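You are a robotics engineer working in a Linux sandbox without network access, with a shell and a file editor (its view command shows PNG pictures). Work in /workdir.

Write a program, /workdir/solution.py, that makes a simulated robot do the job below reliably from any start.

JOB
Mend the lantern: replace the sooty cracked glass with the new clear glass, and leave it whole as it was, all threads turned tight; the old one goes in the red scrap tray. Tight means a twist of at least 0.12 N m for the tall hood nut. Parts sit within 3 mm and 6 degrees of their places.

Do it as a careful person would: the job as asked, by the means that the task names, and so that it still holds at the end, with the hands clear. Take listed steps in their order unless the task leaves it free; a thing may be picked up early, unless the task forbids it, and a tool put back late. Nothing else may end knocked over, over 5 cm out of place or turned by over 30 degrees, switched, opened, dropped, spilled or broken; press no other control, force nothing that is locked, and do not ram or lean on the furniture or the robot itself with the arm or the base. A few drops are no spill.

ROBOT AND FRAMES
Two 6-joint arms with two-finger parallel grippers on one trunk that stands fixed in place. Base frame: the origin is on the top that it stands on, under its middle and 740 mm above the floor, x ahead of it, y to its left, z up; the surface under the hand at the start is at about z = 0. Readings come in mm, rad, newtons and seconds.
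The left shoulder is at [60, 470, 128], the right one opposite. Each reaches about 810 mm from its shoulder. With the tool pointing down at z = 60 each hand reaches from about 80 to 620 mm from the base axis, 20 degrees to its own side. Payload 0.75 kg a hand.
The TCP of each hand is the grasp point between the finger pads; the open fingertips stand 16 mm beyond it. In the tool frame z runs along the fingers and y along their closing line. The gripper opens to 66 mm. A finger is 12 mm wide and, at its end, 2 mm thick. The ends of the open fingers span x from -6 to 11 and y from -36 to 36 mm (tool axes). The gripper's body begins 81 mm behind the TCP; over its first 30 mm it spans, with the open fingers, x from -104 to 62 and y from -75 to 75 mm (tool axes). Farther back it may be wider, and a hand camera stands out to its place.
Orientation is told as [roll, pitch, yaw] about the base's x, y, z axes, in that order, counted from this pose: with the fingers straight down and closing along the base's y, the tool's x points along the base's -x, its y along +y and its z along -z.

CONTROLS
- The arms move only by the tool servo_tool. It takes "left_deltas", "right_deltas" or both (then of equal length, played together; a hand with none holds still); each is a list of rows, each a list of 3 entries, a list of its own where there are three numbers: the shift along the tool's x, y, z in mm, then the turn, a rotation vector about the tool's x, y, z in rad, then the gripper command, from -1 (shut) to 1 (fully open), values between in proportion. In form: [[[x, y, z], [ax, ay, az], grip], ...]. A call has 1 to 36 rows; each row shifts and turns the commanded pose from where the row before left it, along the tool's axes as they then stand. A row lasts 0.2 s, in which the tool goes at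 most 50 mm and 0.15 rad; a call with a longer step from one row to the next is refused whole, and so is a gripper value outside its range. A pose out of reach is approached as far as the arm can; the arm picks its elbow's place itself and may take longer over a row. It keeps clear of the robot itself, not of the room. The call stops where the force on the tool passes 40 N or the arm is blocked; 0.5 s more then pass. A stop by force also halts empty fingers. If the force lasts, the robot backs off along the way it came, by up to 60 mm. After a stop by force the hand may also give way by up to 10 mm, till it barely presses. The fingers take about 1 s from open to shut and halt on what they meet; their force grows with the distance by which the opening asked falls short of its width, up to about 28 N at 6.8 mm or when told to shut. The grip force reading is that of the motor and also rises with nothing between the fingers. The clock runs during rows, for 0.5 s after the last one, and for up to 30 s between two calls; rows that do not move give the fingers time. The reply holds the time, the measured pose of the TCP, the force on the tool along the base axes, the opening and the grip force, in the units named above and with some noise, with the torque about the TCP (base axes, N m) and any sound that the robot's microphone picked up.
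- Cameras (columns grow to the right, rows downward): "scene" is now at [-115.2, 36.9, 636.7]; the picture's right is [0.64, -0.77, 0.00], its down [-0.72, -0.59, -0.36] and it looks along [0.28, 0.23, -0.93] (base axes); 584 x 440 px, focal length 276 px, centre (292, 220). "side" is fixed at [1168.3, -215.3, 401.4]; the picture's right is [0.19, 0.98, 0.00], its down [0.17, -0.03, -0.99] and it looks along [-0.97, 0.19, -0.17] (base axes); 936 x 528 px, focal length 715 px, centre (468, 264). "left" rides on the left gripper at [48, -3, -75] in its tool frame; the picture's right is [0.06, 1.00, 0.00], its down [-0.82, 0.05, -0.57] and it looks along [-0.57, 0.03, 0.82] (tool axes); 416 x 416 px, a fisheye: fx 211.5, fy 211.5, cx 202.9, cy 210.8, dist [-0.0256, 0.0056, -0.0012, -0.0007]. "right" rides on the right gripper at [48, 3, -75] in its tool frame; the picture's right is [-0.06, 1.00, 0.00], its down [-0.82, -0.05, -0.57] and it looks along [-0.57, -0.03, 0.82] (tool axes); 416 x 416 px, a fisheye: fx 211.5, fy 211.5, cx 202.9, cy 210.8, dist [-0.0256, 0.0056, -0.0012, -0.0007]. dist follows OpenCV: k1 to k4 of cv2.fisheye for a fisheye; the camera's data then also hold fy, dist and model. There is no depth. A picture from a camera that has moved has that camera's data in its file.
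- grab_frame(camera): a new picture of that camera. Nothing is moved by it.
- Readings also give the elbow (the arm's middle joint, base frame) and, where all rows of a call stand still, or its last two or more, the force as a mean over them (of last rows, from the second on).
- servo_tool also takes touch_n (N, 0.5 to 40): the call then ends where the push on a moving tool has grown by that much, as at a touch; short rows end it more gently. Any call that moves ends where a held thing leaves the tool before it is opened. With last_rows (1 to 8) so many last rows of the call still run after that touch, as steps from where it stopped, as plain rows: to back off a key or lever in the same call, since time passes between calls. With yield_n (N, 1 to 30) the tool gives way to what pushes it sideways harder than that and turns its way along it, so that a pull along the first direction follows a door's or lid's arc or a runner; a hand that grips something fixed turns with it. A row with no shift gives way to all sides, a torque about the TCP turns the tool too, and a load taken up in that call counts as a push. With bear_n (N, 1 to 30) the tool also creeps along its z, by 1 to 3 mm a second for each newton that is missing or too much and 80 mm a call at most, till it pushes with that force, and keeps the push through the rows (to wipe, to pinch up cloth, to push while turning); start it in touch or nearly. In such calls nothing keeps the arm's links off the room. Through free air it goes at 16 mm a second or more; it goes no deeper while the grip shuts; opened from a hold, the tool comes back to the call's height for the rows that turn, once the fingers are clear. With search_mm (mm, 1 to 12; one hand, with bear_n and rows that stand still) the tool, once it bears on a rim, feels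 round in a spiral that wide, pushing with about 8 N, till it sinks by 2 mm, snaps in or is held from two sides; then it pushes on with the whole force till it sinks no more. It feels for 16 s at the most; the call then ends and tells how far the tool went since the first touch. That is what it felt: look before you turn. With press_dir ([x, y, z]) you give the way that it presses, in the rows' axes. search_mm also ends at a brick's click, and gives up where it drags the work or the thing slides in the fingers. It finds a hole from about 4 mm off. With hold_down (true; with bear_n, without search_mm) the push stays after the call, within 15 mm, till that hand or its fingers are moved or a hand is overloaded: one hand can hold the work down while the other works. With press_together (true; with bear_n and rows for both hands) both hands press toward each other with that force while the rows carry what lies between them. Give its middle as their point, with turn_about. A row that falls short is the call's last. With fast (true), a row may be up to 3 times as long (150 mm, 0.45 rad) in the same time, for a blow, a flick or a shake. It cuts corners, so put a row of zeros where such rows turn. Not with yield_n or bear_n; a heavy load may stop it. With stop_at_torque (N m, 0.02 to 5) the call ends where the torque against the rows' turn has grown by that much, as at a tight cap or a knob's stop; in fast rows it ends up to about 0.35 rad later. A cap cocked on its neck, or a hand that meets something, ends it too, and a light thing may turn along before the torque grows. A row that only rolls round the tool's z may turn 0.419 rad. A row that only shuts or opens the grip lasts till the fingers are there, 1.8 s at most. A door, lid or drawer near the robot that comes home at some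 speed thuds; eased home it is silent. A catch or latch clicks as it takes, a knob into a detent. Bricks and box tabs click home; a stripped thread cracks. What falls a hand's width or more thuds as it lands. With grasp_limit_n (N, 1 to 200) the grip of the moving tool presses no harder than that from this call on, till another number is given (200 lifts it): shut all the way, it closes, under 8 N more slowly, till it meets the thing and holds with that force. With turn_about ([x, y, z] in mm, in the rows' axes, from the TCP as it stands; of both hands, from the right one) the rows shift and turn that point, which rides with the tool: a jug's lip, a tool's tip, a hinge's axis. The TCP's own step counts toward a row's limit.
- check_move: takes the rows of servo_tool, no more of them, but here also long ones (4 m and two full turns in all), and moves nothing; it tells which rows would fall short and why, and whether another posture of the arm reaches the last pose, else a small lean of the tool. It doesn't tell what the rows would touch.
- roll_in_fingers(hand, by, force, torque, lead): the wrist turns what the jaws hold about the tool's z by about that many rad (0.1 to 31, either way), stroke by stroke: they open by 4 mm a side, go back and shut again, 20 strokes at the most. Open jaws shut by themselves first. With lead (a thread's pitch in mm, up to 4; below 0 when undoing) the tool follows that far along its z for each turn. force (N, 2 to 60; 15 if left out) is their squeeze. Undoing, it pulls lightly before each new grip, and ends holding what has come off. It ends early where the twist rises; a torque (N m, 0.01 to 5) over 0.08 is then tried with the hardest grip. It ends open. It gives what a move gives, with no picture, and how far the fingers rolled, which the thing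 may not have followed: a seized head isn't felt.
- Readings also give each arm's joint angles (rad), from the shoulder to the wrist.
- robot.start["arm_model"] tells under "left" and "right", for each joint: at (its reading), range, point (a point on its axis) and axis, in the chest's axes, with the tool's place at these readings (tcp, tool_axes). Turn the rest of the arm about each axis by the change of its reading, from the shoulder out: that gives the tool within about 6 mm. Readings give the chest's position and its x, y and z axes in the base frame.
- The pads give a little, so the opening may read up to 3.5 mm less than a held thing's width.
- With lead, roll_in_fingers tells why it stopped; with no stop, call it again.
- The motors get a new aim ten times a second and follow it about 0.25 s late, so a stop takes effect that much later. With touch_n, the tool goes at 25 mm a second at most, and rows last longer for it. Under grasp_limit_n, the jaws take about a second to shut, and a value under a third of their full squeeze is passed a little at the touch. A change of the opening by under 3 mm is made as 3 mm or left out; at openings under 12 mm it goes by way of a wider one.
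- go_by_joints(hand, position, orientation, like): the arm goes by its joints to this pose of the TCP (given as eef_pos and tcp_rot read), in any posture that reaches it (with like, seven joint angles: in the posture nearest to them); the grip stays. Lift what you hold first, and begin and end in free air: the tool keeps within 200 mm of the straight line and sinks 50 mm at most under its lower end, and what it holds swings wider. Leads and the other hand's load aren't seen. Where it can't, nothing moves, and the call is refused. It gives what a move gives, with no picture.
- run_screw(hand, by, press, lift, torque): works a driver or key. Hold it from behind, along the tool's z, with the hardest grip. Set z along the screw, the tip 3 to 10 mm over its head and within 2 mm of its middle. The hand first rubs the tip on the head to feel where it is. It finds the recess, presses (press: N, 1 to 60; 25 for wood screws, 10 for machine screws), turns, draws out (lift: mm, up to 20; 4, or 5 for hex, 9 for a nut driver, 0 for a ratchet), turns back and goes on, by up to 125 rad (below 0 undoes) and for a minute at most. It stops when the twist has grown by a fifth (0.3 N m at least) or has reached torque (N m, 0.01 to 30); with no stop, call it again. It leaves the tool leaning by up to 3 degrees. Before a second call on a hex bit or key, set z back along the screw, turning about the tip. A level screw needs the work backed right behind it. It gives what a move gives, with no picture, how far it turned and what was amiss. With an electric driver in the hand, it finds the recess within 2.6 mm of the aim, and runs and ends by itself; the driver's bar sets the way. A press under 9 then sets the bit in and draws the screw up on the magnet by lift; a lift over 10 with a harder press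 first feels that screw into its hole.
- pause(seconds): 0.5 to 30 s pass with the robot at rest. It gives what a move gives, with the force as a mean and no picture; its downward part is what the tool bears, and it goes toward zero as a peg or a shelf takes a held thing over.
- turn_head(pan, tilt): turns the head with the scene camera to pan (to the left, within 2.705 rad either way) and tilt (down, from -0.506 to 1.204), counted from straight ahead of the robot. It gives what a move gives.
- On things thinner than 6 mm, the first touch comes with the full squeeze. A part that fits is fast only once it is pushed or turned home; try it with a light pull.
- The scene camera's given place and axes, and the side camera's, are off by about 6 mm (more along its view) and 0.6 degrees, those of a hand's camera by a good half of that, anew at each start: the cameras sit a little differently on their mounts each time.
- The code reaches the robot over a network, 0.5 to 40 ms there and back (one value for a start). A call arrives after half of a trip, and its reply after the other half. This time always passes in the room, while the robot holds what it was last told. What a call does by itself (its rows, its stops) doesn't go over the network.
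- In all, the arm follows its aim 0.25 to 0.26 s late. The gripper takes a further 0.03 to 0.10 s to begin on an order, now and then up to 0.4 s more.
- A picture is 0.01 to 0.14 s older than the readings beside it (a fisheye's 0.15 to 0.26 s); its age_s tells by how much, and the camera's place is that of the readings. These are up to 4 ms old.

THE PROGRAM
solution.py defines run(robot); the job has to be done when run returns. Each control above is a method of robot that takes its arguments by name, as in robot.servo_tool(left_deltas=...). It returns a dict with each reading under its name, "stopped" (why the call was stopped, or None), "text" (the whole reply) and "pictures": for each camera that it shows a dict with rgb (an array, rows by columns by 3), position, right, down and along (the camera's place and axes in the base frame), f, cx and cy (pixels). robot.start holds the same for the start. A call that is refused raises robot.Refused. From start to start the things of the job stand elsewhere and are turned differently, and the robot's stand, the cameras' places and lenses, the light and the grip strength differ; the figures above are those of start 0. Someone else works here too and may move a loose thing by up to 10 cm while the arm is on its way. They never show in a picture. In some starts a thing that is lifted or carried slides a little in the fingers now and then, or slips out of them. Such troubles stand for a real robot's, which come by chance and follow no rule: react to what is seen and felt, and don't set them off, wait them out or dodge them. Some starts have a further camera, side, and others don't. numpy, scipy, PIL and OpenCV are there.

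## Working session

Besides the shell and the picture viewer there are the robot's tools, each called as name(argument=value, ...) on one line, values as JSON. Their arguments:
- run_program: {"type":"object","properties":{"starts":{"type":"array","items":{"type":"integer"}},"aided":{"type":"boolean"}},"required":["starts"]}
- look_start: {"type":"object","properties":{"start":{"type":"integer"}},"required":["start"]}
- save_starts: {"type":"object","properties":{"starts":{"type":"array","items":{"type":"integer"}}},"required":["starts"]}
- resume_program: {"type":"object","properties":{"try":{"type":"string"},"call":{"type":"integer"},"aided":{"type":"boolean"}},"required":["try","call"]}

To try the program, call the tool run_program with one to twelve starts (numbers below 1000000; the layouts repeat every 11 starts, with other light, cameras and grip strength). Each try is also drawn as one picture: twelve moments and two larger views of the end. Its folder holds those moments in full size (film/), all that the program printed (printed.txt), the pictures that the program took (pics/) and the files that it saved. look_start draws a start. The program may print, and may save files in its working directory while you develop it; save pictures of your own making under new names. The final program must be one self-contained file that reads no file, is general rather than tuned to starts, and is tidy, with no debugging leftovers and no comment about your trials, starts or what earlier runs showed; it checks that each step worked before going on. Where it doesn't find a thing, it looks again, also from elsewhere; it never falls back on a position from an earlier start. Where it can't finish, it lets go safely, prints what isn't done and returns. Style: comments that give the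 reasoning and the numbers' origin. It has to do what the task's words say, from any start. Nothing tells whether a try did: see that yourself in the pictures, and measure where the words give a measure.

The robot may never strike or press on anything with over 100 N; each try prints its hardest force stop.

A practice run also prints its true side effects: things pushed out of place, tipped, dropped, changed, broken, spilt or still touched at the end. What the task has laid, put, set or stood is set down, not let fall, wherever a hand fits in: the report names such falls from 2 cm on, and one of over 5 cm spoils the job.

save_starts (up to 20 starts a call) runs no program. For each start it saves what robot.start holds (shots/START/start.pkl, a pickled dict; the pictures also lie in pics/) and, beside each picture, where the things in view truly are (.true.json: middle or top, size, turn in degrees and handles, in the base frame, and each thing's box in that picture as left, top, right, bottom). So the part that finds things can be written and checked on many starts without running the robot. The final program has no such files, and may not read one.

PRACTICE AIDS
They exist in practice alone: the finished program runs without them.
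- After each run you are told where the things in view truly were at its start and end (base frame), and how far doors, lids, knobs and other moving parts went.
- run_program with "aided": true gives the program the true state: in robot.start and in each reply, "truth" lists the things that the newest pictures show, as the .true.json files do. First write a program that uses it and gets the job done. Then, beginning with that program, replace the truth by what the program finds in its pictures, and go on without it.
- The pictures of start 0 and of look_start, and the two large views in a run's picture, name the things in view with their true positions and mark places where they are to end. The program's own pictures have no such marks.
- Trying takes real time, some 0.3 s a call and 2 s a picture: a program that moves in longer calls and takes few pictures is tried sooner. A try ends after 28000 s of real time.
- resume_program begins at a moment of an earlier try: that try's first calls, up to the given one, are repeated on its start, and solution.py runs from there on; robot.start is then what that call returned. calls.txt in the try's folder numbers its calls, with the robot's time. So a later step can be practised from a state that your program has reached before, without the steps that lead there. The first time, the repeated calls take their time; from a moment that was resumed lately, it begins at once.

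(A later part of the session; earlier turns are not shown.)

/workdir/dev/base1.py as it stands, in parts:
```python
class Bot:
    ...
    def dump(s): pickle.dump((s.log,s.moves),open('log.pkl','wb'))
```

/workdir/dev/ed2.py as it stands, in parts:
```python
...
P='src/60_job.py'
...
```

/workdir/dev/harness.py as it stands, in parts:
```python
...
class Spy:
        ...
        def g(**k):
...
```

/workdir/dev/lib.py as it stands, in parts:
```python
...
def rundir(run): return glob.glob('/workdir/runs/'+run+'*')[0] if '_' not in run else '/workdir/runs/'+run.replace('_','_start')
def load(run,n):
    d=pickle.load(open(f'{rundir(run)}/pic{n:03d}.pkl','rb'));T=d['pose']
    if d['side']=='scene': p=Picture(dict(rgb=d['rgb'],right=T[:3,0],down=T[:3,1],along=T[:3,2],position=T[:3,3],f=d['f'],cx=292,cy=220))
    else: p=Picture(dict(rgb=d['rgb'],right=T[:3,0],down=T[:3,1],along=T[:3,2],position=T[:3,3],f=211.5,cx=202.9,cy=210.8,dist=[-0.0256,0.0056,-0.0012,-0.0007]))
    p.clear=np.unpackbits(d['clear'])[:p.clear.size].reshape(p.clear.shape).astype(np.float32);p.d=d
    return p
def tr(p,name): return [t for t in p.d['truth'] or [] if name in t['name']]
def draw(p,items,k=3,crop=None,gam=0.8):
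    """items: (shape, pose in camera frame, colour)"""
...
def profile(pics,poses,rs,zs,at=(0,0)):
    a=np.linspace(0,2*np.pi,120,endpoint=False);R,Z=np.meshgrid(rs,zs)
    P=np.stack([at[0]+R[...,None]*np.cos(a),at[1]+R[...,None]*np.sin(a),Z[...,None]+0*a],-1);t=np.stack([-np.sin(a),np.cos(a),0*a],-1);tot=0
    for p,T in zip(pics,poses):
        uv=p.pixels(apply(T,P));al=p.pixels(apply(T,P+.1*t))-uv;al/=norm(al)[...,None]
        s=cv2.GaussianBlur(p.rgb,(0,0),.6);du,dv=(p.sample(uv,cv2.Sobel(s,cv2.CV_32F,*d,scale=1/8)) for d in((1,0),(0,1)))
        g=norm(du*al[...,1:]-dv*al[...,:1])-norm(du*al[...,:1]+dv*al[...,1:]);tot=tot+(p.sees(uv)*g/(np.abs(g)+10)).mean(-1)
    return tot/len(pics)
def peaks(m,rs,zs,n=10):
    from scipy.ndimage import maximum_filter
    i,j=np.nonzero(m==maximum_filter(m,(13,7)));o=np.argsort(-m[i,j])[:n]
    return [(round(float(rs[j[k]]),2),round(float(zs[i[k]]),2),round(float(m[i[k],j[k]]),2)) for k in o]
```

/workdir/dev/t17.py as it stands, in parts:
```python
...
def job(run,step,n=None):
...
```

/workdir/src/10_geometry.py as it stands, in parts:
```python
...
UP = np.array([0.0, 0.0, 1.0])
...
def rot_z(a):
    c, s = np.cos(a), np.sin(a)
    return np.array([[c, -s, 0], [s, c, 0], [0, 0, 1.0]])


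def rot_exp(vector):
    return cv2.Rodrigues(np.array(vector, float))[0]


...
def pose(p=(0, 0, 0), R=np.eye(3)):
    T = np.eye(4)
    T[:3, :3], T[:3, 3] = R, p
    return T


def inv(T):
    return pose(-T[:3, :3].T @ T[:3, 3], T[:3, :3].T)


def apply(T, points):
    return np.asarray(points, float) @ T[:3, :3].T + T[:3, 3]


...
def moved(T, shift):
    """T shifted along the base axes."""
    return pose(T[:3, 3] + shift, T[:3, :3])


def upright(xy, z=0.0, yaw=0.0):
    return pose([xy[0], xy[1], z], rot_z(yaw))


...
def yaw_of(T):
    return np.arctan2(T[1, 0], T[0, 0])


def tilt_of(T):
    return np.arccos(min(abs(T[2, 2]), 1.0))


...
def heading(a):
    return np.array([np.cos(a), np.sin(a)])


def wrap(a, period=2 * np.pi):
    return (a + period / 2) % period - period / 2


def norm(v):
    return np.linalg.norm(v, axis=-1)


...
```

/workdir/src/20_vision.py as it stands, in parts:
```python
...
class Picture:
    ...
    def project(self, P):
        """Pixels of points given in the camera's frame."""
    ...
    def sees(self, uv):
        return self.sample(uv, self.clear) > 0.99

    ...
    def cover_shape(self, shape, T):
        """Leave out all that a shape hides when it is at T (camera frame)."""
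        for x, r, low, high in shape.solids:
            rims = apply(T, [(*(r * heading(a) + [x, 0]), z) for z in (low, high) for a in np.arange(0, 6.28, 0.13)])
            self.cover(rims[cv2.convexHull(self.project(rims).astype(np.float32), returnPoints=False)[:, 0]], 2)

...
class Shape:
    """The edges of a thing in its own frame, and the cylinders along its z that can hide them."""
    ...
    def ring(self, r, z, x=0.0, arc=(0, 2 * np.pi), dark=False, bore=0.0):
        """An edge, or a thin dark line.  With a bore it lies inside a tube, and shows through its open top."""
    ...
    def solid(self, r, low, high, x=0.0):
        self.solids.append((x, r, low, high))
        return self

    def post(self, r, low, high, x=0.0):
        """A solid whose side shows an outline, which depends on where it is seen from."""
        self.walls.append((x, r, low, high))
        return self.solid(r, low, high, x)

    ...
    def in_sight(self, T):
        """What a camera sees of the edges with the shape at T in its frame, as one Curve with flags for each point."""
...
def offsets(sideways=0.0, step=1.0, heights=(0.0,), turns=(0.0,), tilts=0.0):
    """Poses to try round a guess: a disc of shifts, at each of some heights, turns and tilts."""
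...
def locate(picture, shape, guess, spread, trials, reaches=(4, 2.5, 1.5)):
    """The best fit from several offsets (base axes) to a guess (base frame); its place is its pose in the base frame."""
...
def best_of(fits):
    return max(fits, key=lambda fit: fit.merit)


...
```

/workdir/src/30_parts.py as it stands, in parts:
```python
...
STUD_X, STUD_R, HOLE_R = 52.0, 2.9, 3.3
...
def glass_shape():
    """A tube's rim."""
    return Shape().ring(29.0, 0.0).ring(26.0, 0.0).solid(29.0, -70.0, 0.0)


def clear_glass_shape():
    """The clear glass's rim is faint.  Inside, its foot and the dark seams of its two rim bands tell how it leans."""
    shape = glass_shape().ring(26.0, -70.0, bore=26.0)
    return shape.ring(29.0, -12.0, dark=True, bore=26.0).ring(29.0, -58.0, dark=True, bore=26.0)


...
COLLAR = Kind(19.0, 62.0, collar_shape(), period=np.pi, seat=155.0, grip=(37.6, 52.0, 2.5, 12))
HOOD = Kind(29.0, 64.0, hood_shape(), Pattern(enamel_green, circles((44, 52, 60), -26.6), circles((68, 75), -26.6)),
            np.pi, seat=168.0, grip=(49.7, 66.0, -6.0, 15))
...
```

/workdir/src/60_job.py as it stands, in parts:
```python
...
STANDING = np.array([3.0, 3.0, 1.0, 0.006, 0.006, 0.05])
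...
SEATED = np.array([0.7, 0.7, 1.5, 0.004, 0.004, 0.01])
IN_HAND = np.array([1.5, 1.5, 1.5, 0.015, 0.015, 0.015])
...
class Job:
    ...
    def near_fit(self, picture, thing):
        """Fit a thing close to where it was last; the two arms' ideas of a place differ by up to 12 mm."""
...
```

View /workdir/dev/m.png

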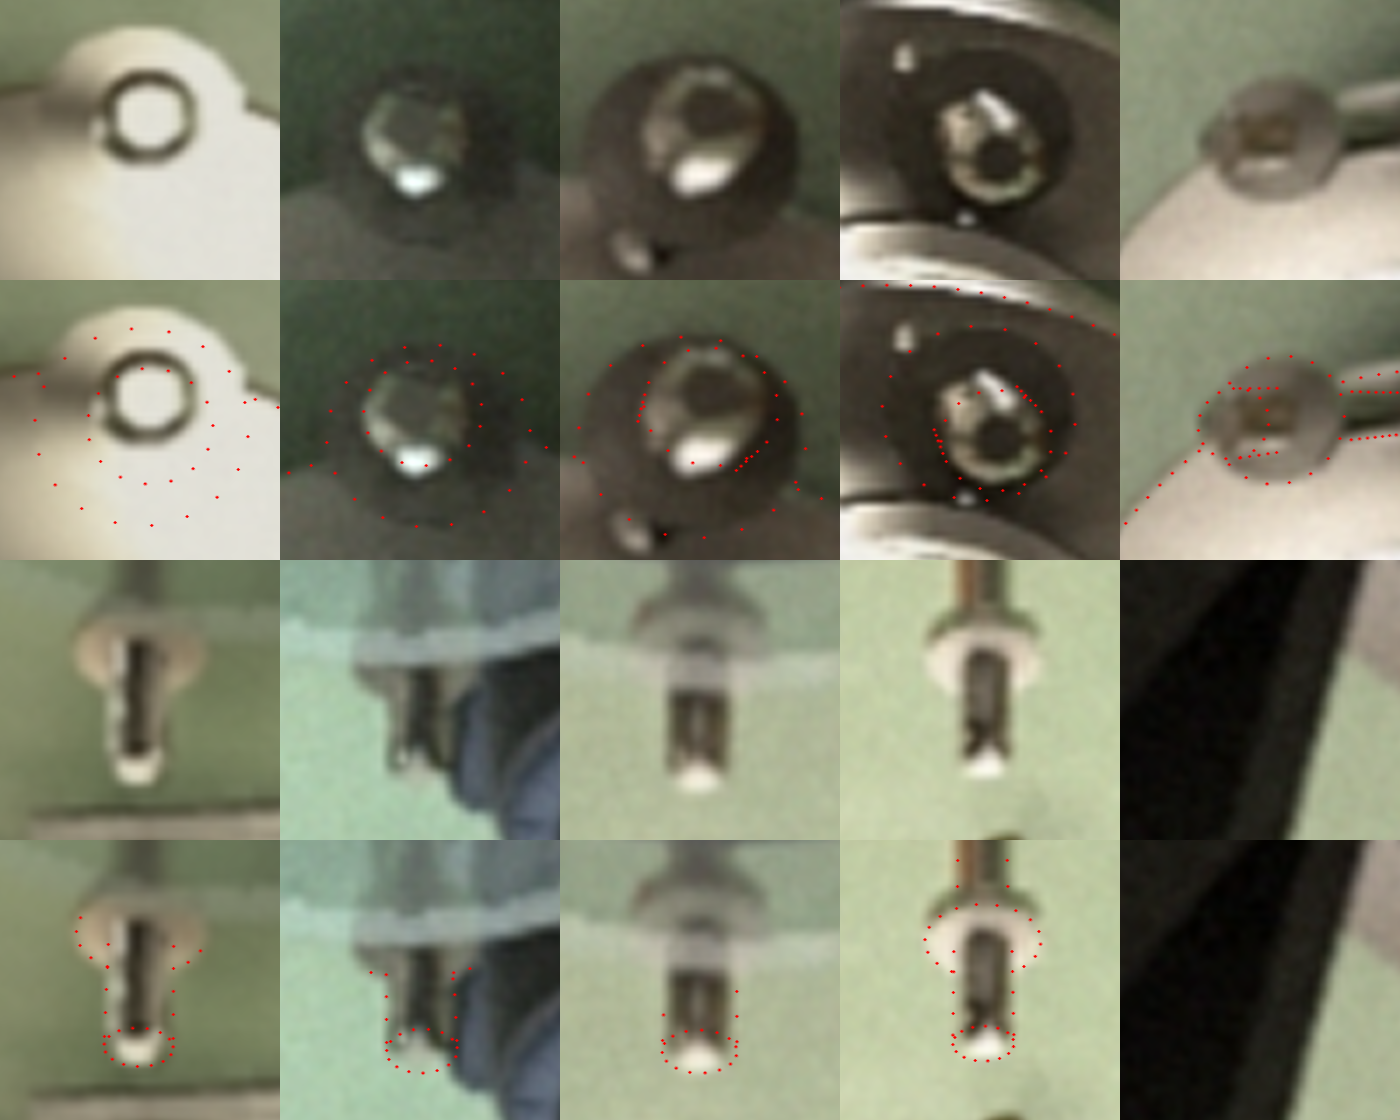

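```bash
cd /workdir/dev; python3 - <<'E'
from t17 import *
p=load('020_50',80)
for t in p.d['truth']:
    if 'clear' in t['name'] or 'tank' in t['name']: print(t)
for run in ['020_%d'%s for s in range(44,55)]:
    n=len(glob.glob(rundir(run)+'/pic*.pkl'))
    for k in range(n,max(n-60,0),-1):
        p=load(run,k);g=tr(p,'new clear');t=tr(p,'tank');c=tr(p,'collar');h=tr(p,'hood')
        if g and t and c: print(run,np.array(g[0]['centre'])-t[0]['centre'],np.array(c[0]['centre'])-t[0]['centre'],wrap(c[0]['yaw']-t[0]['yaw'],180),h and np.array(h[0]['centre'])-t[0]['centre']);break
E
```

```text
{'name': 'lantern tank', 'centre': [57.0, -134.0, 75.0], 'size': [126.0, 129.0, 149.0], 'yaw': -83.0, 'tilt': 0, 'foot_top_z': [0.0, 149.0]}
{'name': 'new clear glass', 'centre': [60.0, -133.0, 120.0], 'size': [58.0, 58.0, 70.0], 'yaw': 51.0, 'tilt': 0, 'foot_top_z': [84.0, 155.0]}
020_44 [-2. -2. 29.] [ 381. -161.  -65.] 86.0 [220.  58. -60.]
020_45 [-1.  0. 26.] [-1. -2. 71.] 0.0 [ 43.  79. 105.]
020_46 [-1. -1. 26.] [-1.  0. 70.] 0.0 [-1. -1. 78.]
020_47 [-1. -1. 26.] [-1.  0. 70.] 0.0 [-1.  0. 78.]
020_48 [ 0. -1. 26.] [-1. -1. 70.] -1.0 [ 0. -1. 78.]
020_49 [ 0.  2. 26.] [ 0.  0. 71.] 0.0 [ 55. -73. 112.]
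020_50 [ 2.  2. 30.] [-270. -182.    5.] 54.0 [-236.    7.  -60.]
020_51 [-2. -1. 26.] [-2. -1. 71.] 0.0 [ 78.  43. 107.]
020_52 [-1. -2. 26.] [-1. -1. 70.] 0.0 [-1. -1. 78.]
020_53 [-2. -2. 26.] [-6.  4. 71.] 15.0 [ 59.  68. 111.]
020_54 [-2. -2. 26.] [ 0.  2. 77.] 3.0 [ 310. -300.  -60.]
```

```bash
cd /workdir/dev; cat > w4.py <<'E'
from t17 import *
res=pickle.load(open('w1.pkl','rb'));pics=[];poses=[];pn=[];Tn=[];pf=[];Tf=[];allp=[]
for run,step,n,ld,gl in res:
    j=job(run,step,n);p=load(run,n);a=[a for a in j.arms if a.side==p.d['side']][0]
    if a.load:
        tool=p.pose@inv(p.d['mount'])
        g=locate(p,a.load.shape,tool@a.grasp,IN_HAND,offsets(2.0,1.0,(-2.,0.,2.)));p.cover_shape(a.load.shape,g.pose)
    j.new.mounted=False
    f=j.near_fit(p,j.lantern)
    allp.append((run,step,n,ld,p.clear>0.5,j.lantern.pose,f.place))
    if f.seen<100 or f.support<.62: continue
    pics.append(p);poses.append(f.place)
    for x in(-52,52):
        eye=inv(f.pose)[:3,3]
        (pn if abs(eye[0]-x)<50 else pf).append((p,f.place@pose([x,0,0])))
pickle.dump(allp,open('w4.pkl','wb'))
rs=np.arange(.5,8,.1);zs=np.arange(-20,3,.2);ims=[]
for grp in(pn,pf):
    m=profile([a for a,b in grp],[b for a,b in grp],rs,zs);print(peaks(m,rs,zs,6));ims.append(cv2.resize(m[::-1],(375,575)))
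rs=np.arange(5,70,.15);zs=np.arange(-110,-15,.4)
m=profile(pics,poses,rs,zs);print(peaks(m,rs,zs,14));ims.append(cv2.resize(m[::-1],(650,575)))
Image.fromarray(np.clip(np.hstack(ims)*450+20,0,255).astype(np.uint8)).save('m.png')
E
python3 w4.py
```

```text
[(5.6, -11.2, 0.4), (3.0, -8.6, 0.31), (3.0, -2.6, 0.3), (1.1, 1.2, 0.22), (1.2, -8.0, 0.07)]
[(6.0, -12.8, 0.16), (1.6, 0.2, 0.15), (3.0, -12.0, 0.08), (1.8, -7.4, 0.02), (0.5, -20.0, 0.02), (0.5, -18.0, 0.01)]
[(58.1, -84.0, 0.42), (11.9, -42.4, 0.23), (32.6, -82.4, 0.17), (29.0, -82.4, 0.17), (30.05, -74.0, 0.17), (31.7, -90.8, 0.16), (23.75, -56.4, 0.13), (28.85, -17.6, 0.13), (30.2, -19.2, 0.13), (24.65, -70.0, 0.12), (36.8, -34.4, 0.12), (35.15, -30.4, 0.12), (23.0, -65.2, 0.12), (33.8, -24.8, 0.12)]
```

View /workdir/dev/m.png

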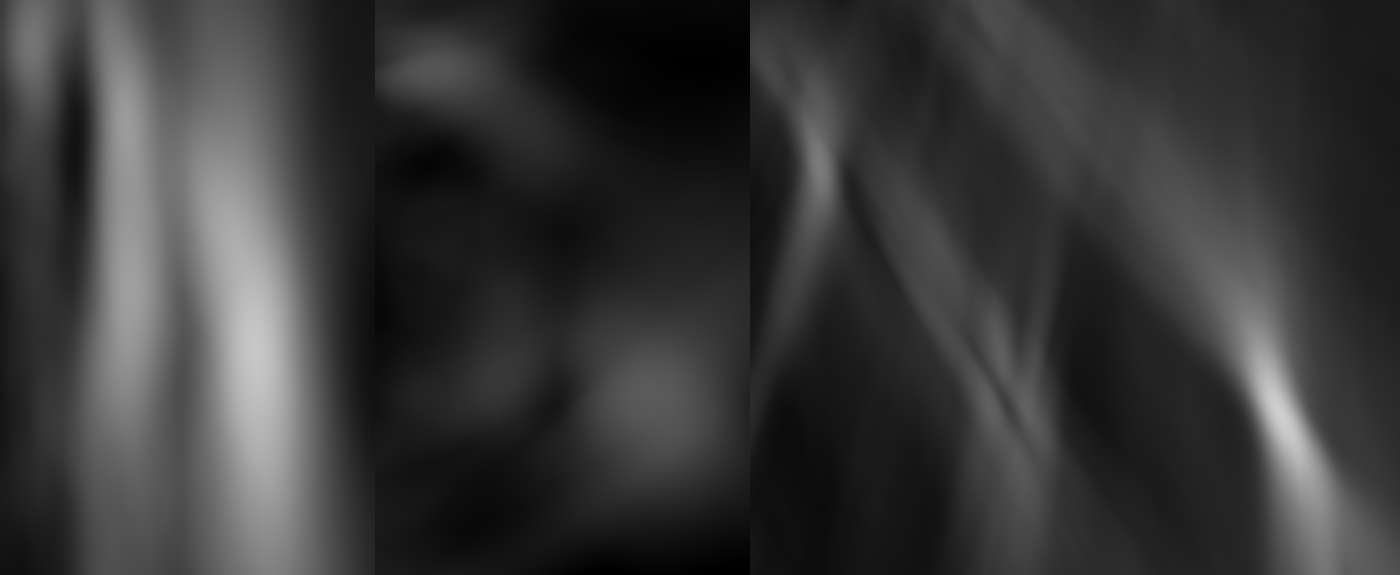

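```bash
cd /workdir/dev; cat > w5.py <<'E'
from t17 import *
A=pickle.load(open('w4.pkl','rb'));P=[]
for run,step,n,ld,clear,guess,pl in A:
    p=load(run,n);p.clear=clear.astype(np.float32);P.append(p)
def tank(top=((2.9,-0.8),),sr=2.9,sh=5.8,shz=-13.3,wall_top=-0.8):
    shape = Shape().ring(58.0, -83.5).solid(58.0, -86.0, -83.5).solid(12.0, -83.5, -24.0)
    for x in (-STUD_X, STUD_X):
        shape.post(2.6, -80.0, -16.0, x).ring(sh, shz, x).solid(sh, -16.0, shz, x).post(sr, -13.0, wall_top, x)
        for r,z in top: shape.ring(r,z,x)
    return shape
def ev(name,fitter,verbose=False):
    G=collections.defaultdict(list)
    for p,(run,step,n,ld,clear,guess,pl) in zip(P,A):
        f=fitter(p,upright(guess[:2,3],149.,yaw_of(guess)))
        if f.seen<100: continue
        eye=inv(f.pose)[:3,3];typ={'new glass':'gclose' if eye[2]<100 else 'gfar',None:'none','collar':'collar'}[ld]
        T=f.place;pts=apply(T,[(0,0,-80),(52,0,-3),(-52,0,-3)])[:,:2]
        if (pts[1]-pts[2])@heading(yaw_of(guess))<0: pts=pts[[0,2,1]]
        G[run,p.d['side']].append((typ,pts,f.support,f.keyed,n,np.degrees(tilt_of(T))))
    out=collections.defaultdict(list)
    for k,v in G.items():
        if len(v)<4: continue
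        med=np.median([x[1] for x in v],axis=0)
        for typ,pts,s,ky,n,tl in v:
            e=norm(pts-med);out[typ].append((e[0],e[1:].max(),s,ky,tl))
            if verbose: print(k,n,typ,(pts-med).ravel(),'%.2f %.2f'%(s,ky))
    print(name)
    for typ in('gfar','gclose','none','collar'):
        x=np.array(out[typ]);print('   %-7s n=%2d deck rms %.2f max %.1f | stud rms %.2f max %.1f | sup %.2f min %.2f keyed %.2f min %.2f tilt %.2f'%(typ,len(x),np.sqrt((x[:,0]**2).mean()),x[:,0].max(),np.sqrt((x[:,1]**2).mean()),x[:,1].max(),x[:,2].mean(),x[:,2].min(),x[:,3].mean(),x[:,3].min(),x[:,4].mean()))
def std(shape,spread=STANDING,turns=(-0.05,0.,0.05)):
    return lambda p,g: locate(p,shape,g,spread,offsets(13.,1.,(0.,),turns))
if __name__=='__main__':
    ev('now',std(tank()))
    ev('top1.6',std(tank(((1.6,0.),),wall_top=-1.5)))
    ev('both',std(tank(((1.6,0.),(2.9,-1.5)),wall_top=-1.5)))
    ev('2.75',std(tank(((2.75,-1.3),),2.75,wall_top=-1.3)))
    ev('2.75 tight',std(tank(((2.75,-1.3),),2.75,wall_top=-1.3),np.array([3,3,.7,.002,.002,.05])))
E
python3 w5.py
```

```text
now
   gfar    n=15 deck rms 0.36 max 0.7 | stud rms 0.82 max 1.5 | sup 0.86 min 0.74 keyed 0.70 min 0.42 tilt 0.28
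   gclose  n=13 deck rms 0.73 max 1.4 | stud rms 1.31 max 3.3 | sup 0.64 min 0.56 keyed 0.49 min 0.32 tilt 0.70
   none    n=31 deck rms 0.53 max 1.1 | stud rms 1.30 max 3.5 | sup 0.75 min 0.62 keyed 0.65 min 0.47 tilt 0.37
   collar  n=17 deck rms 1.14 max 2.6 | stud rms 2.58 max 6.8 | sup 0.72 min 0.65 keyed 0.66 min 0.53 tilt 0.33
top1.6
   gfar    n=15 deck rms 0.36 max 0.6 | stud rms 1.03 max 2.6 | sup 0.85 min 0.75 keyed 0.65 min 0.52 tilt 0.38
   gclose  n=13 deck rms 0.76 max 1.4 | stud rms 0.68 max 1.2 | sup 0.71 min 0.60 keyed 0.63 min 0.44 tilt 0.41
   none    n=31 deck rms 0.52 max 1.2 | stud rms 1.10 max 2.6 | sup 0.77 min 0.62 keyed 0.71 min 0.57 tilt 0.35
   collar  n=17 deck rms 1.06 max 2.2 | stud rms 2.28 max 5.8 | sup 0.74 min 0.62 keyed 0.68 min 0.47 tilt 0.37
both
   gfar    n=15 deck rms 0.33 max 0.6 | stud rms 0.93 max 1.7 | sup 0.82 min 0.68 keyed 0.62 min 0.46 tilt 0.38
   gclose  n=13 deck rms 0.68 max 1.4 | stud rms 0.79 max 1.9 | sup 0.64 min 0.54 keyed 0.53 min 0.44 tilt 0.44
   none    n=31 deck rms 0.52 max 1.1 | stud rms 1.11 max 3.1 | sup 0.74 min 0.61 keyed 0.66 min 0.52 tilt 0.32
   collar  n=17 deck rms 1.12 max 2.5 | stud rms 2.51 max 6.8 | sup 0.70 min 0.62 keyed 0.63 min 0.48 tilt 0.36
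2.75
   gfar    n=15 deck rms 0.37 max 0.8 | stud rms 1.51 max 4.9 | sup 0.87 min 0.73 keyed 0.72 min 0.42 tilt 0.25
   gclose  n=13 deck rms 0.77 max 1.4 | stud rms 1.09 max 3.0 | sup 0.68 min 0.61 keyed 0.55 min 0.29 tilt 0.52
   none    n=31 deck rms 0.53 max 1.2 | stud rms 1.34 max 4.1 | sup 0.77 min 0.64 keyed 0.70 min 0.58 tilt 0.34
   collar  n=17 deck rms 1.04 max 2.3 | stud rms 2.36 max 5.9 | sup 0.73 min 0.66 keyed 0.67 min 0.53 tilt 0.32
2.75 tight
   gfar    n=15 deck rms 0.34 max 0.6 | stud rms 1.46 max 5.3 | sup 0.87 min 0.74 keyed 0.74 min 0.48 tilt 0.10
   gclose  n=13 deck rms 0.56 max 1.0 | stud rms 0.90 max 2.6 | sup 0.65 min 0.53 keyed 0.56 min 0.29 tilt 0.26
   none    n=31 deck rms 0.51 max 1.1 | stud rms 0.80 max 1.6 | sup 0.77 min 0.64 keyed 0.71 min 0.59 tilt 0.16
   collar  n=17 deck rms 1.08 max 2.4 | stud rms 2.22 max 5.7 | sup 0.73 min 0.59 keyed 0.66 min 0.55 tilt 0.10
```

```bash
cd /workdir/dev; cat > w6.py <<'E'
from w5 import *
sh=tank(((1.6,0.),),wall_top=-1.5)
def table(p,d,kind,top,extra,turn=0.):
    tool=p.pose@inv(d['mount']);held=tool@d['grasp']
    if (inv(tool)@held)[0,0]<0: held=held@pose(R=rot_z(np.pi))
    seat=pose([0,0,kind.seat-149.])
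    base=moved(held@inv(seat),-(top+extra)*UP)
    print('extra',extra,'turn',turn,' cells: near/far/deck tenths ; rows ax, cols ay')
    ys=(0,15,20,25,30,40,55,70,90,110);print('     ',*['%5d'%y for y in ys])
    for ax in(-70,-50,-30,-15,0,10,20,30,45):
        row=[]
        for ay in ys:
            T=moved(base,-tool[:3,:3]@[ax,ay,0]*[1,1,0])@pose(R=rot_z(turn));C=inv(p.pose)@T;c=sh.in_sight(C);s=p.sees(p.project(apply(C,c.points)))
            up=c.points[:,2]>-14
            fr=lambda m:min(9,int(10*s[m].mean()))
            row.append('%d/%d/%d'%(fr(up&(c.points[:,0]>0)),fr(up&(c.points[:,0]<0)),fr(c.centred)))
        print('%5d'%ax,*row)
i=[k for k,a in enumerate(A) if a[0]=='020_53' and a[2]==77][0]
for extra in(3,40): table(P[i],P[i].d,COLLAR,23,extra)
table(P[i],P[i].d,COLLAR,23,3,1.57)
table(P[i],P[i].d,COLLAR,23,3,-0.6)
E
python3 w6.py
```

```text
extra 3 turn 0.0  cells: near/far/deck tenths ; rows ax, cols ay
          0    15    20    25    30    40    55    70    90   110
  -70 0/0/7 0/0/7 0/0/6 0/0/6 0/0/6 0/7/5 0/9/5 0/9/6 0/9/7 0/9/7
  -50 0/0/7 0/0/7 0/0/7 0/0/7 0/0/7 0/0/6 0/9/6 0/9/6 0/9/8 0/9/8
  -30 9/0/6 9/0/6 9/0/5 9/0/5 9/0/5 9/0/5 5/0/5 2/0/6 0/2/7 0/4/9
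  -15 5/0/4 9/0/4 9/0/4 9/0/4 9/0/3 9/0/4 9/0/5 9/0/6 4/0/6 0/0/8
    0 0/0/3 8/3/3 9/4/3 9/4/3 9/4/3 9/0/4 9/0/4 9/0/5 9/0/5 5/0/6
   10 0/0/2 8/6/2 9/7/2 9/8/3 9/8/3 9/0/3 9/0/4 9/0/4 9/0/5 9/0/5
   20 0/0/1 2/8/2 4/9/3 7/9/3 9/9/3 9/2/3 9/0/3 9/0/4 9/0/4 9/0/5
   30 0/0/0 0/8/2 0/9/2 0/9/2 2/9/3 9/5/3 9/0/3 9/0/4 9/0/4 9/0/5
   45 0/6/0 0/9/0 0/9/0 0/9/1 0/9/1 1/9/2 9/0/3 9/0/3 9/0/4 9/0/4
extra 40 turn 0.0  cells: near/far/deck tenths ; rows ax, cols ay
          0    15    20    25    30    40    55    70    90   110
  -70 0/0/8 0/0/8 0/0/7 0/0/7 0/0/6 0/5/6 0/9/7 0/9/8 0/9/9 0/9/8
  -50 9/0/7 9/0/7 9/0/7 9/0/6 9/0/5 8/0/5 4/6/6 2/9/6 0/9/9 0/9/9
  -30 9/0/5 9/0/4 9/0/4 9/0/4 9/0/4 9/0/4 9/0/5 9/6/6 9/9/7 3/9/9
  -15 0/0/4 8/0/3 9/0/3 9/0/3 9/0/3 9/0/4 9/0/5 9/0/6 9/1/7 9/3/8
    0 0/0/3 7/0/2 9/0/2 9/0/3 9/0/3 9/0/3 9/0/4 9/0/6 9/0/6 9/0/7
   10 0/0/2 7/0/2 9/0/2 9/0/2 9/0/3 9/0/3 9/0/4 9/0/5 9/0/5 9/0/6
   20 0/0/1 3/0/2 6/0/2 8/0/2 9/0/3 9/0/4 9/0/4 9/0/4 9/0/5 9/0/5
   30 0/0/0 0/0/1 0/0/2 0/2/2 2/4/3 8/2/3 9/0/4 9/0/4 9/0/4 9/0/4
   45 0/0/0 0/4/0 0/7/0 0/8/0 0/8/1 0/9/2 8/0/3 9/0/3 9/0/4 9/0/4
extra 3 turn 1.57  cells: near/far/deck tenths ; rows ax, cols ay
          0    15    20    25    30    40    55    70    90   110
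  -70 9/9/6 9/9/6 9/9/6 9/9/6 6/9/5 3/9/5 0/8/5 0/9/6 0/9/7 0/9/6
  -50 9/9/6 9/9/6 9/9/7 9/9/7 9/9/6 9/3/6 9/0/6 3/9/7 0/9/8 0/9/7
  -30 9/9/5 9/9/5 9/8/5 9/6/5 9/2/5 9/0/5 9/0/5 9/1/6 5/9/8 0/9/9
  -15 9/9/4 9/1/4 9/0/4 9/0/4 9/0/4 9/0/4 9/0/5 9/0/6 9/4/7 3/9/8
    0 8/7/3 9/0/3 9/0/3 9/0/3 9/0/3 9/0/4 9/0/5 9/0/5 9/0/5 5/9/6
   10 2/1/2 5/0/2 7/0/3 9/0/3 9/0/3 9/0/4 9/0/4 9/0/5 9/0/5 7/3/5
   20 0/0/1 0/0/2 1/0/2 1/0/3 2/0/3 3/0/3 8/0/4 6/0/5 5/0/5 4/0/5
   30 0/0/0 0/0/2 0/0/2 0/0/2 0/0/2 0/0/3 1/0/3 2/0/4 1/0/5 0/0/5
   45 0/0/0 0/1/0 0/4/0 0/1/1 0/0/2 0/0/2 0/0/3 0/0/3 0/0/4 0/0/5
extra 3 turn -0.6  cells: near/far/deck tenths ; rows ax, cols ay
          0    15    20    25    30    40    55    70    90   110
  -70 0/6/6 0/9/6 0/9/6 0/9/6 0/9/6 0/9/5 0/9/5 0/9/6 0/9/7 0/7/7
  -50 3/0/7 4/6/7 4/8/7 4/9/7 3/9/6 3/9/5 2/9/6 1/9/6 0/9/8 0/9/7
  -30 9/0/6 9/0/6 9/0/5 9/1/5 9/2/5 9/3/4 9/9/5 9/9/6 9/9/7 3/9/9
  -15 9/0/4 7/0/4 0/0/4 0/0/4 0/0/4 5/0/4 9/0/5 9/1/6 9/2/6 9/2/8
    0 9/0/3 6/0/3 0/0/3 0/0/3 0/0/4 4/0/4 9/0/5 9/0/5 9/0/5 9/0/6
   10 8/5/2 1/0/2 0/0/3 0/0/3 0/0/3 1/0/4 8/0/4 9/0/5 9/0/5 9/0/5
   20 1/9/1 0/0/2 0/0/3 0/0/3 0/0/3 0/0/3 1/0/4 9/0/4 9/0/5 9/0/5
   30 0/9/0 0/0/2 0/0/2 0/0/2 0/0/3 0/0/3 0/0/3 6/0/4 9/0/4 9/0/5
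   45 0/9/0 0/2/0 0/0/0 0/0/1 0/0/1 0/0/2 0/0/3 0/0/3 9/0/4 9/0/4
```

```bash
cd /workdir/dev; cat > w7.py <<'E'
from w5 import *
sh=tank(((1.6,0.),),wall_top=-1.5)
ims=[]
for run,step,n,kind in(('020_53',8,77,COLLAR),('020_47',9,None,HOOD)):
  if n is None: n=[k for k in range(50,110) if load(run,k).d['load']=='hood' and load(run,k).d['things']['new glass'][1]][0]
  p=load(run,n);d=p.d;tool=p.pose@inv(d['mount']);row=[]
  for turn in(1.57,1.05,.785):
    g=d['grasp']@pose(R=rot_z(turn));C=inv(p.pose)@tool@g;c=kind.shape.in_sight(C);s=p.sees(p.project(apply(C,c.points)))
    print(kind.height,turn,[(int(s[m].sum()),int(m.sum())) for m in((c.points[:,0]>0)&~c.centred,(c.points[:,0]<0)&~c.centred)])
    row.append(draw(p,[(kind.shape,C,(255,0,0))],k=1.5,crop=[30,20,380,350]))
  ims.append(np.hstack(row))
Image.fromarray(np.vstack(ims)).save('m.png')
E
python3 w7.py
```

```text
19.0 1.57 [(19, 45), (23, 45)]
19.0 1.05 [(0, 45), (45, 45)]
19.0 0.785 [(12, 45), (45, 45)]
29.0 1.57 [(8, 15), (9, 15)]
29.0 1.05 [(0, 15), (15, 15)]
29.0 0.785 [(8, 15), (15, 15)]
```

View /workdir/dev/m.png

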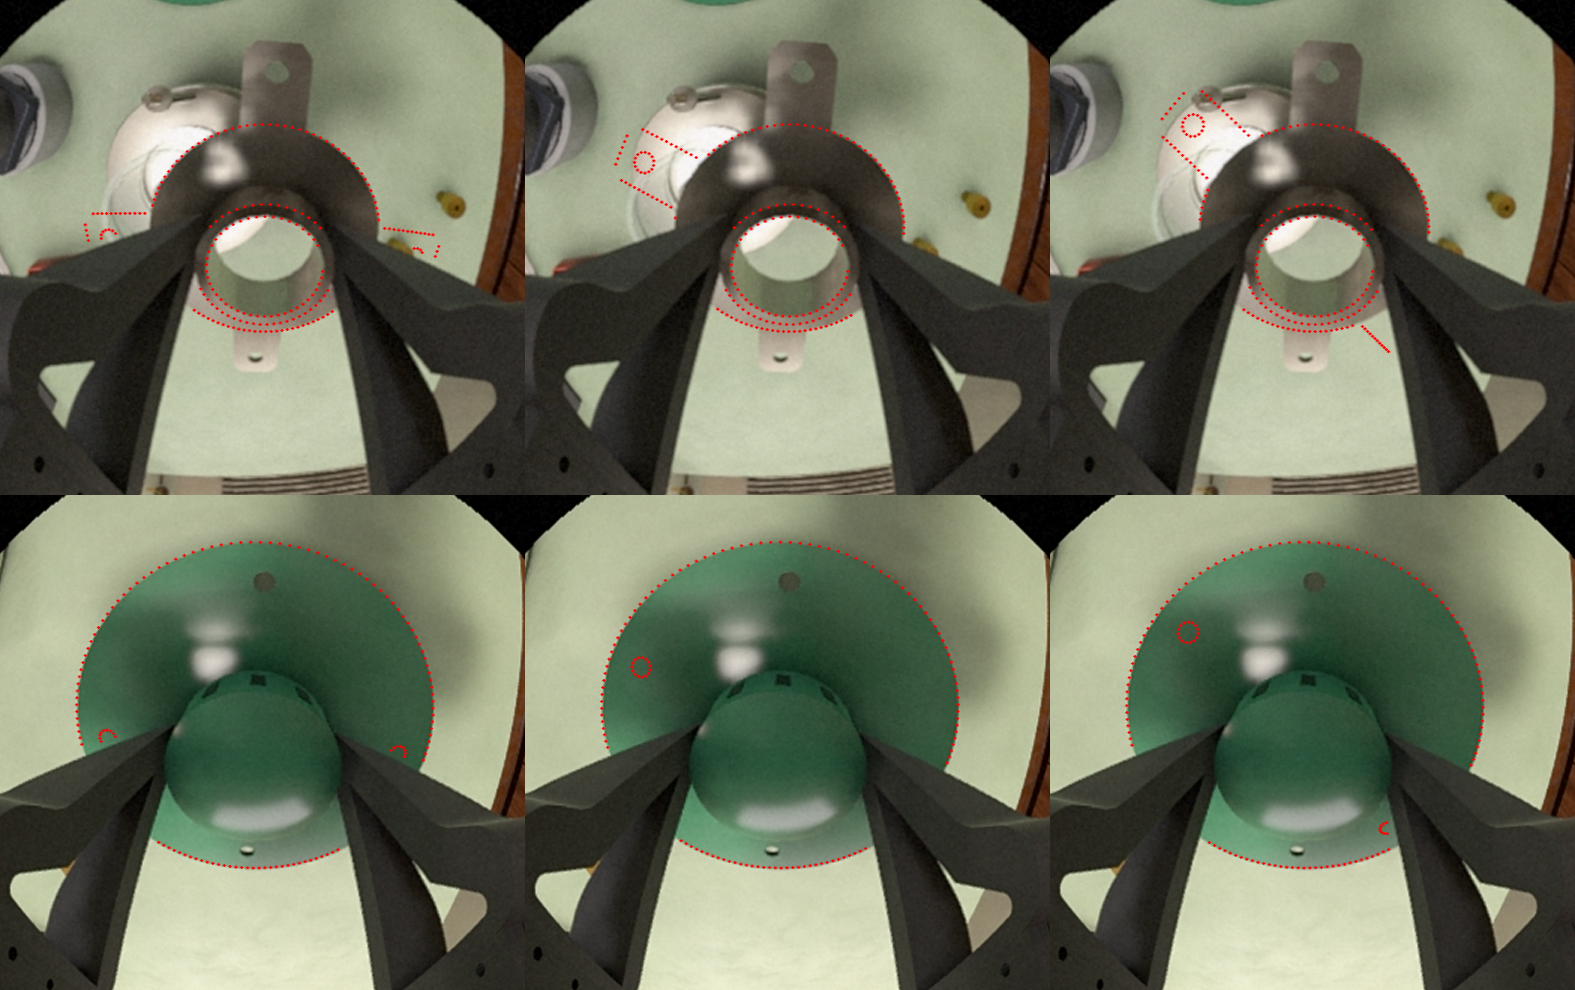

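```bash
cd /workdir/dev; cat > w8.py <<'E'
from w5 import *
sh=tank(((1.6,0.),),wall_top=-1.5);TS=np.array([3,3,.7,.002,.002,.05])
def cocked(way): return pose([*(8*heading(way)),3.5],rot_exp([*(0.13*heading(way+np.pi/2)),0]))
cnt=collections.Counter()
for p,(run,step,n,ld,clear,guess,pl) in zip(P,A):
    if ld or step!=7: continue
    cnt[run]+=1
    if cnt[run]>4: continue
    f=std(sh,TS)(p,upright(guess[:2,3],149.,yaw_of(guess)));seat=f.place@pose([0,0,136-149.]);out=[]
    for shape in(glass_shape(),clear_glass_shape()):
        h0=locate(p,shape,seat,SEATED,offsets(1.5,.75,(-1.5,0,1.5)))
        h1=best_of(locate(p,shape,seat@cocked(w),np.array([1,1,1,.01,.01,.01]),offsets(2.0,1.0,(-1.5,0,1.5))) for w in np.arange(16)*np.pi/8)
        out.append('H0 %.2f c%.2f %s H1 %.2f c%.2f %s'%(h0.support,h0.contrast,apply(inv(seat),h0.place[:3,3]).round(1),h1.support,h1.contrast,apply(inv(seat),h1.place[:3,3]).round(0)))
    print(run,n,'t%d'%tr(p,'new clear')[0]['tilt'],'%.2f'%f.support,*out,sep=' | ')
E
python3 w8.py
```

```text
020_44 | 59 | t7 | 0.71 | H0 0.45 c0.27 [-1.   0.1 -3.8] H1 0.56 c0.27 [-7.  1.  2.] | H0 0.43 c0.28 [ 0.4  0.9 -2.8] H1 0.57 c0.36 [-6.  1.  4.]
020_44 | 60 | t7 | 0.74 | H0 0.32 c0.23 [-3.2  1.  -2.9] H1 0.54 c0.36 [-8.  1.  0.] | H0 0.33 c0.23 [-1.9  0.5  4.2] H1 0.54 c0.39 [-7.  1.  2.]
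020_44 | 61 | t7 | 0.77 | H0 0.40 c0.27 [-1.3  2.3  3. ] H1 0.72 c0.50 [-8.  1.  1.] | H0 0.40 c0.30 [0.4 2.7 0. ] H1 0.65 c0.51 [-6.  1.  4.]
020_44 | 62 | t7 | 0.76 | H0 0.40 c0.21 [-0.   0.9 -1.4] H1 0.73 c0.47 [-7.  1.  3.] | H0 0.45 c0.27 [ 0.5  1.8 -0.7] H1 0.70 c0.49 [-8.  0.  2.]
020_45 | 67 | t0 | 0.71 | H0 0.80 c0.61 [-0.5  1.2 -0.3] H1 0.53 c0.37 [-4.  3.  2.] | H0 0.73 c0.56 [-0.6  1.2 -0.2] H1 0.39 c0.28 [-3.  3.  4.]
020_46 | 74 | t0 | 0.81 | H0 0.57 c0.42 [-0.7 -1.1  1.3] H1 0.49 c0.35 [-5. -2.  6.] | H0 0.49 c0.40 [-0.7 -1.   1. ] H1 0.37 c0.26 [-5. -2.  6.]
020_46 | 75 | t0 | 0.76 | H0 0.48 c0.39 [ 0.4 -1.3 -1.8] H1 0.32 c0.20 [-6.  9.  9.] | H0 0.38 c0.29 [-2.3  1.1  4.8] H1 0.42 c0.33 [-2. -3.  1.]
020_46 | 76 | t0 | 0.75 | H0 0.61 c0.49 [ 0.1 -0.6  0.3] H1 0.56 c0.46 [-5.  3.  6.] | H0 0.54 c0.45 [ 0.9 -1.2 -1.1] H1 0.50 c0.41 [-5.  3.  7.]
020_47 | 81 | t0 | 0.85 | H0 0.52 c0.41 [ 1.2 -0.6 -0.1] H1 0.35 c0.30 [-9. -0.  6.] | H0 0.48 c0.41 [ 1.2 -0.6 -0.4] H1 0.31 c0.27 [-8. -1.  3.]
020_48 | 72 | t0 | 0.69 | H0 0.84 c0.79 [-0.3  1.1 -0.4] H1 0.59 c0.51 [4. 2. 2.] | H0 0.74 c0.61 [-0.3  1.1 -0.5] H1 0.35 c0.26 [6. 1. 6.]
020_49 | 69 | t0 | 0.75 | H0 0.74 c0.48 [ 1.   0.2 -0.4] H1 0.54 c0.35 [8. 1. 3.] | H0 0.66 c0.46 [ 1.1  0.2 -0.2] H1 0.40 c0.20 [ 6. -2.  5.]
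020_50 | 81 | t8 | 0.75 | H0 0.37 c0.26 [-1.4  0.5  2.3] H1 0.72 c0.57 [-7.  2.  3.] | H0 0.37 c0.30 [-1.2  1.   2.6] H1 0.64 c0.53 [-7.  2.  3.]
020_50 | 82 | t8 | 0.89 | H0 0.29 c0.21 [-1.1 -0.6  1.1] H1 0.51 c0.38 [-7.  2.  2.] | H0 0.37 c0.32 [-0.9  0.4 -4.9] H1 0.51 c0.42 [-7.  2.  2.]
020_50 | 83 | t8 | 0.89 | H0 0.38 c0.28 [-2.1  1.4  0.9] H1 0.50 c0.39 [-7.  3.  2.] | H0 0.28 c0.23 [-1.4 -2.5  2.2] H1 0.54 c0.45 [-7.  2.  3.]
020_50 | 84 | t8 | 0.83 | H0 0.26 c0.14 [2.  0.  0.2] H1 0.58 c0.39 [-7.  2.  2.] | H0 0.32 c0.22 [2.6 0.6 0.9] H1 0.52 c0.40 [-7.  1.  3.]
020_51 | 60 | t0 | 0.75 | H0 0.63 c0.41 [ 0.1 -1.5 -0.3] H1 0.52 c0.31 [-6. -2.  5.] | H0 0.58 c0.42 [-0.4 -1.5  0.4] H1 0.45 c0.33 [-3. -3.  2.]
020_51 | 61 | t0 | 0.73 | H0 0.44 c0.33 [ 0.3 -1.3 -2.3] H1 0.33 c0.21 [-5.  2.  2.] | H0 0.49 c0.40 [-0.  -0.5  0.5] H1 0.41 c0.35 [-1. -4.  0.]
020_51 | 62 | t0 | 0.73 | H0 0.57 c0.43 [-0.2 -0.7 -0. ] H1 0.48 c0.35 [-4.  2.  5.] | H0 0.50 c0.37 [ 0.1 -1.  -0.7] H1 0.41 c0.31 [-4.  2.  5.]
020_52 | 69 | t0 | 0.74 | H0 0.61 c0.46 [ 0.2 -0.6  0.5] H1 0.57 c0.42 [-5. -0.  4.] | H0 0.65 c0.48 [ 1.2 -0.4 -0.7] H1 0.43 c0.32 [-10.  -0.   5.]
020_53 | 64 | t0 | 0.63 | H0 0.68 c0.40 [ 1.1 -0.3 -0.8] H1 0.41 c0.24 [-5. -0.  4.] | H0 0.49 c0.32 [ 0.7 -0.3 -0.6] H1 0.33 c0.22 [-3. -5.  1.]
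020_53 | 65 | t0 | 0.77 | H0 0.35 c0.22 [-2.   2.1  0.5] H1 0.32 c0.20 [-5.  3.  5.] | H0 0.37 c0.27 [-2.   2.   0.5] H1 0.34 c0.24 [-8.  4.  5.]
020_53 | 66 | t0 | 0.81 | H0 0.42 c0.26 [ 0.1 -0.4  0.4] H1 0.35 c0.18 [ 6. -1.  1.] | H0 0.37 c0.25 [ 1.7 -0.6 -2.3] H1 0.41 c0.32 [ 3. -4. -2.]
020_53 | 67 | t0 | 0.76 | H0 0.47 c0.26 [ 0.8 -0.2 -0.2] H1 0.51 c0.28 [-5.  1.  6.] | H0 0.43 c0.27 [-1.4  0.5  3.5] H1 0.53 c0.33 [ 4. -0. -1.]
020_54 | 69 | t0 | 0.76 | H0 0.81 c0.55 [-0.7 -1.6 -0.3] H1 0.60 c0.42 [-5. -4.  2.] | H0 0.70 c0.51 [-0.6 -1.5 -0.4] H1 0.43 c0.30 [-6. -4.  3.]
```

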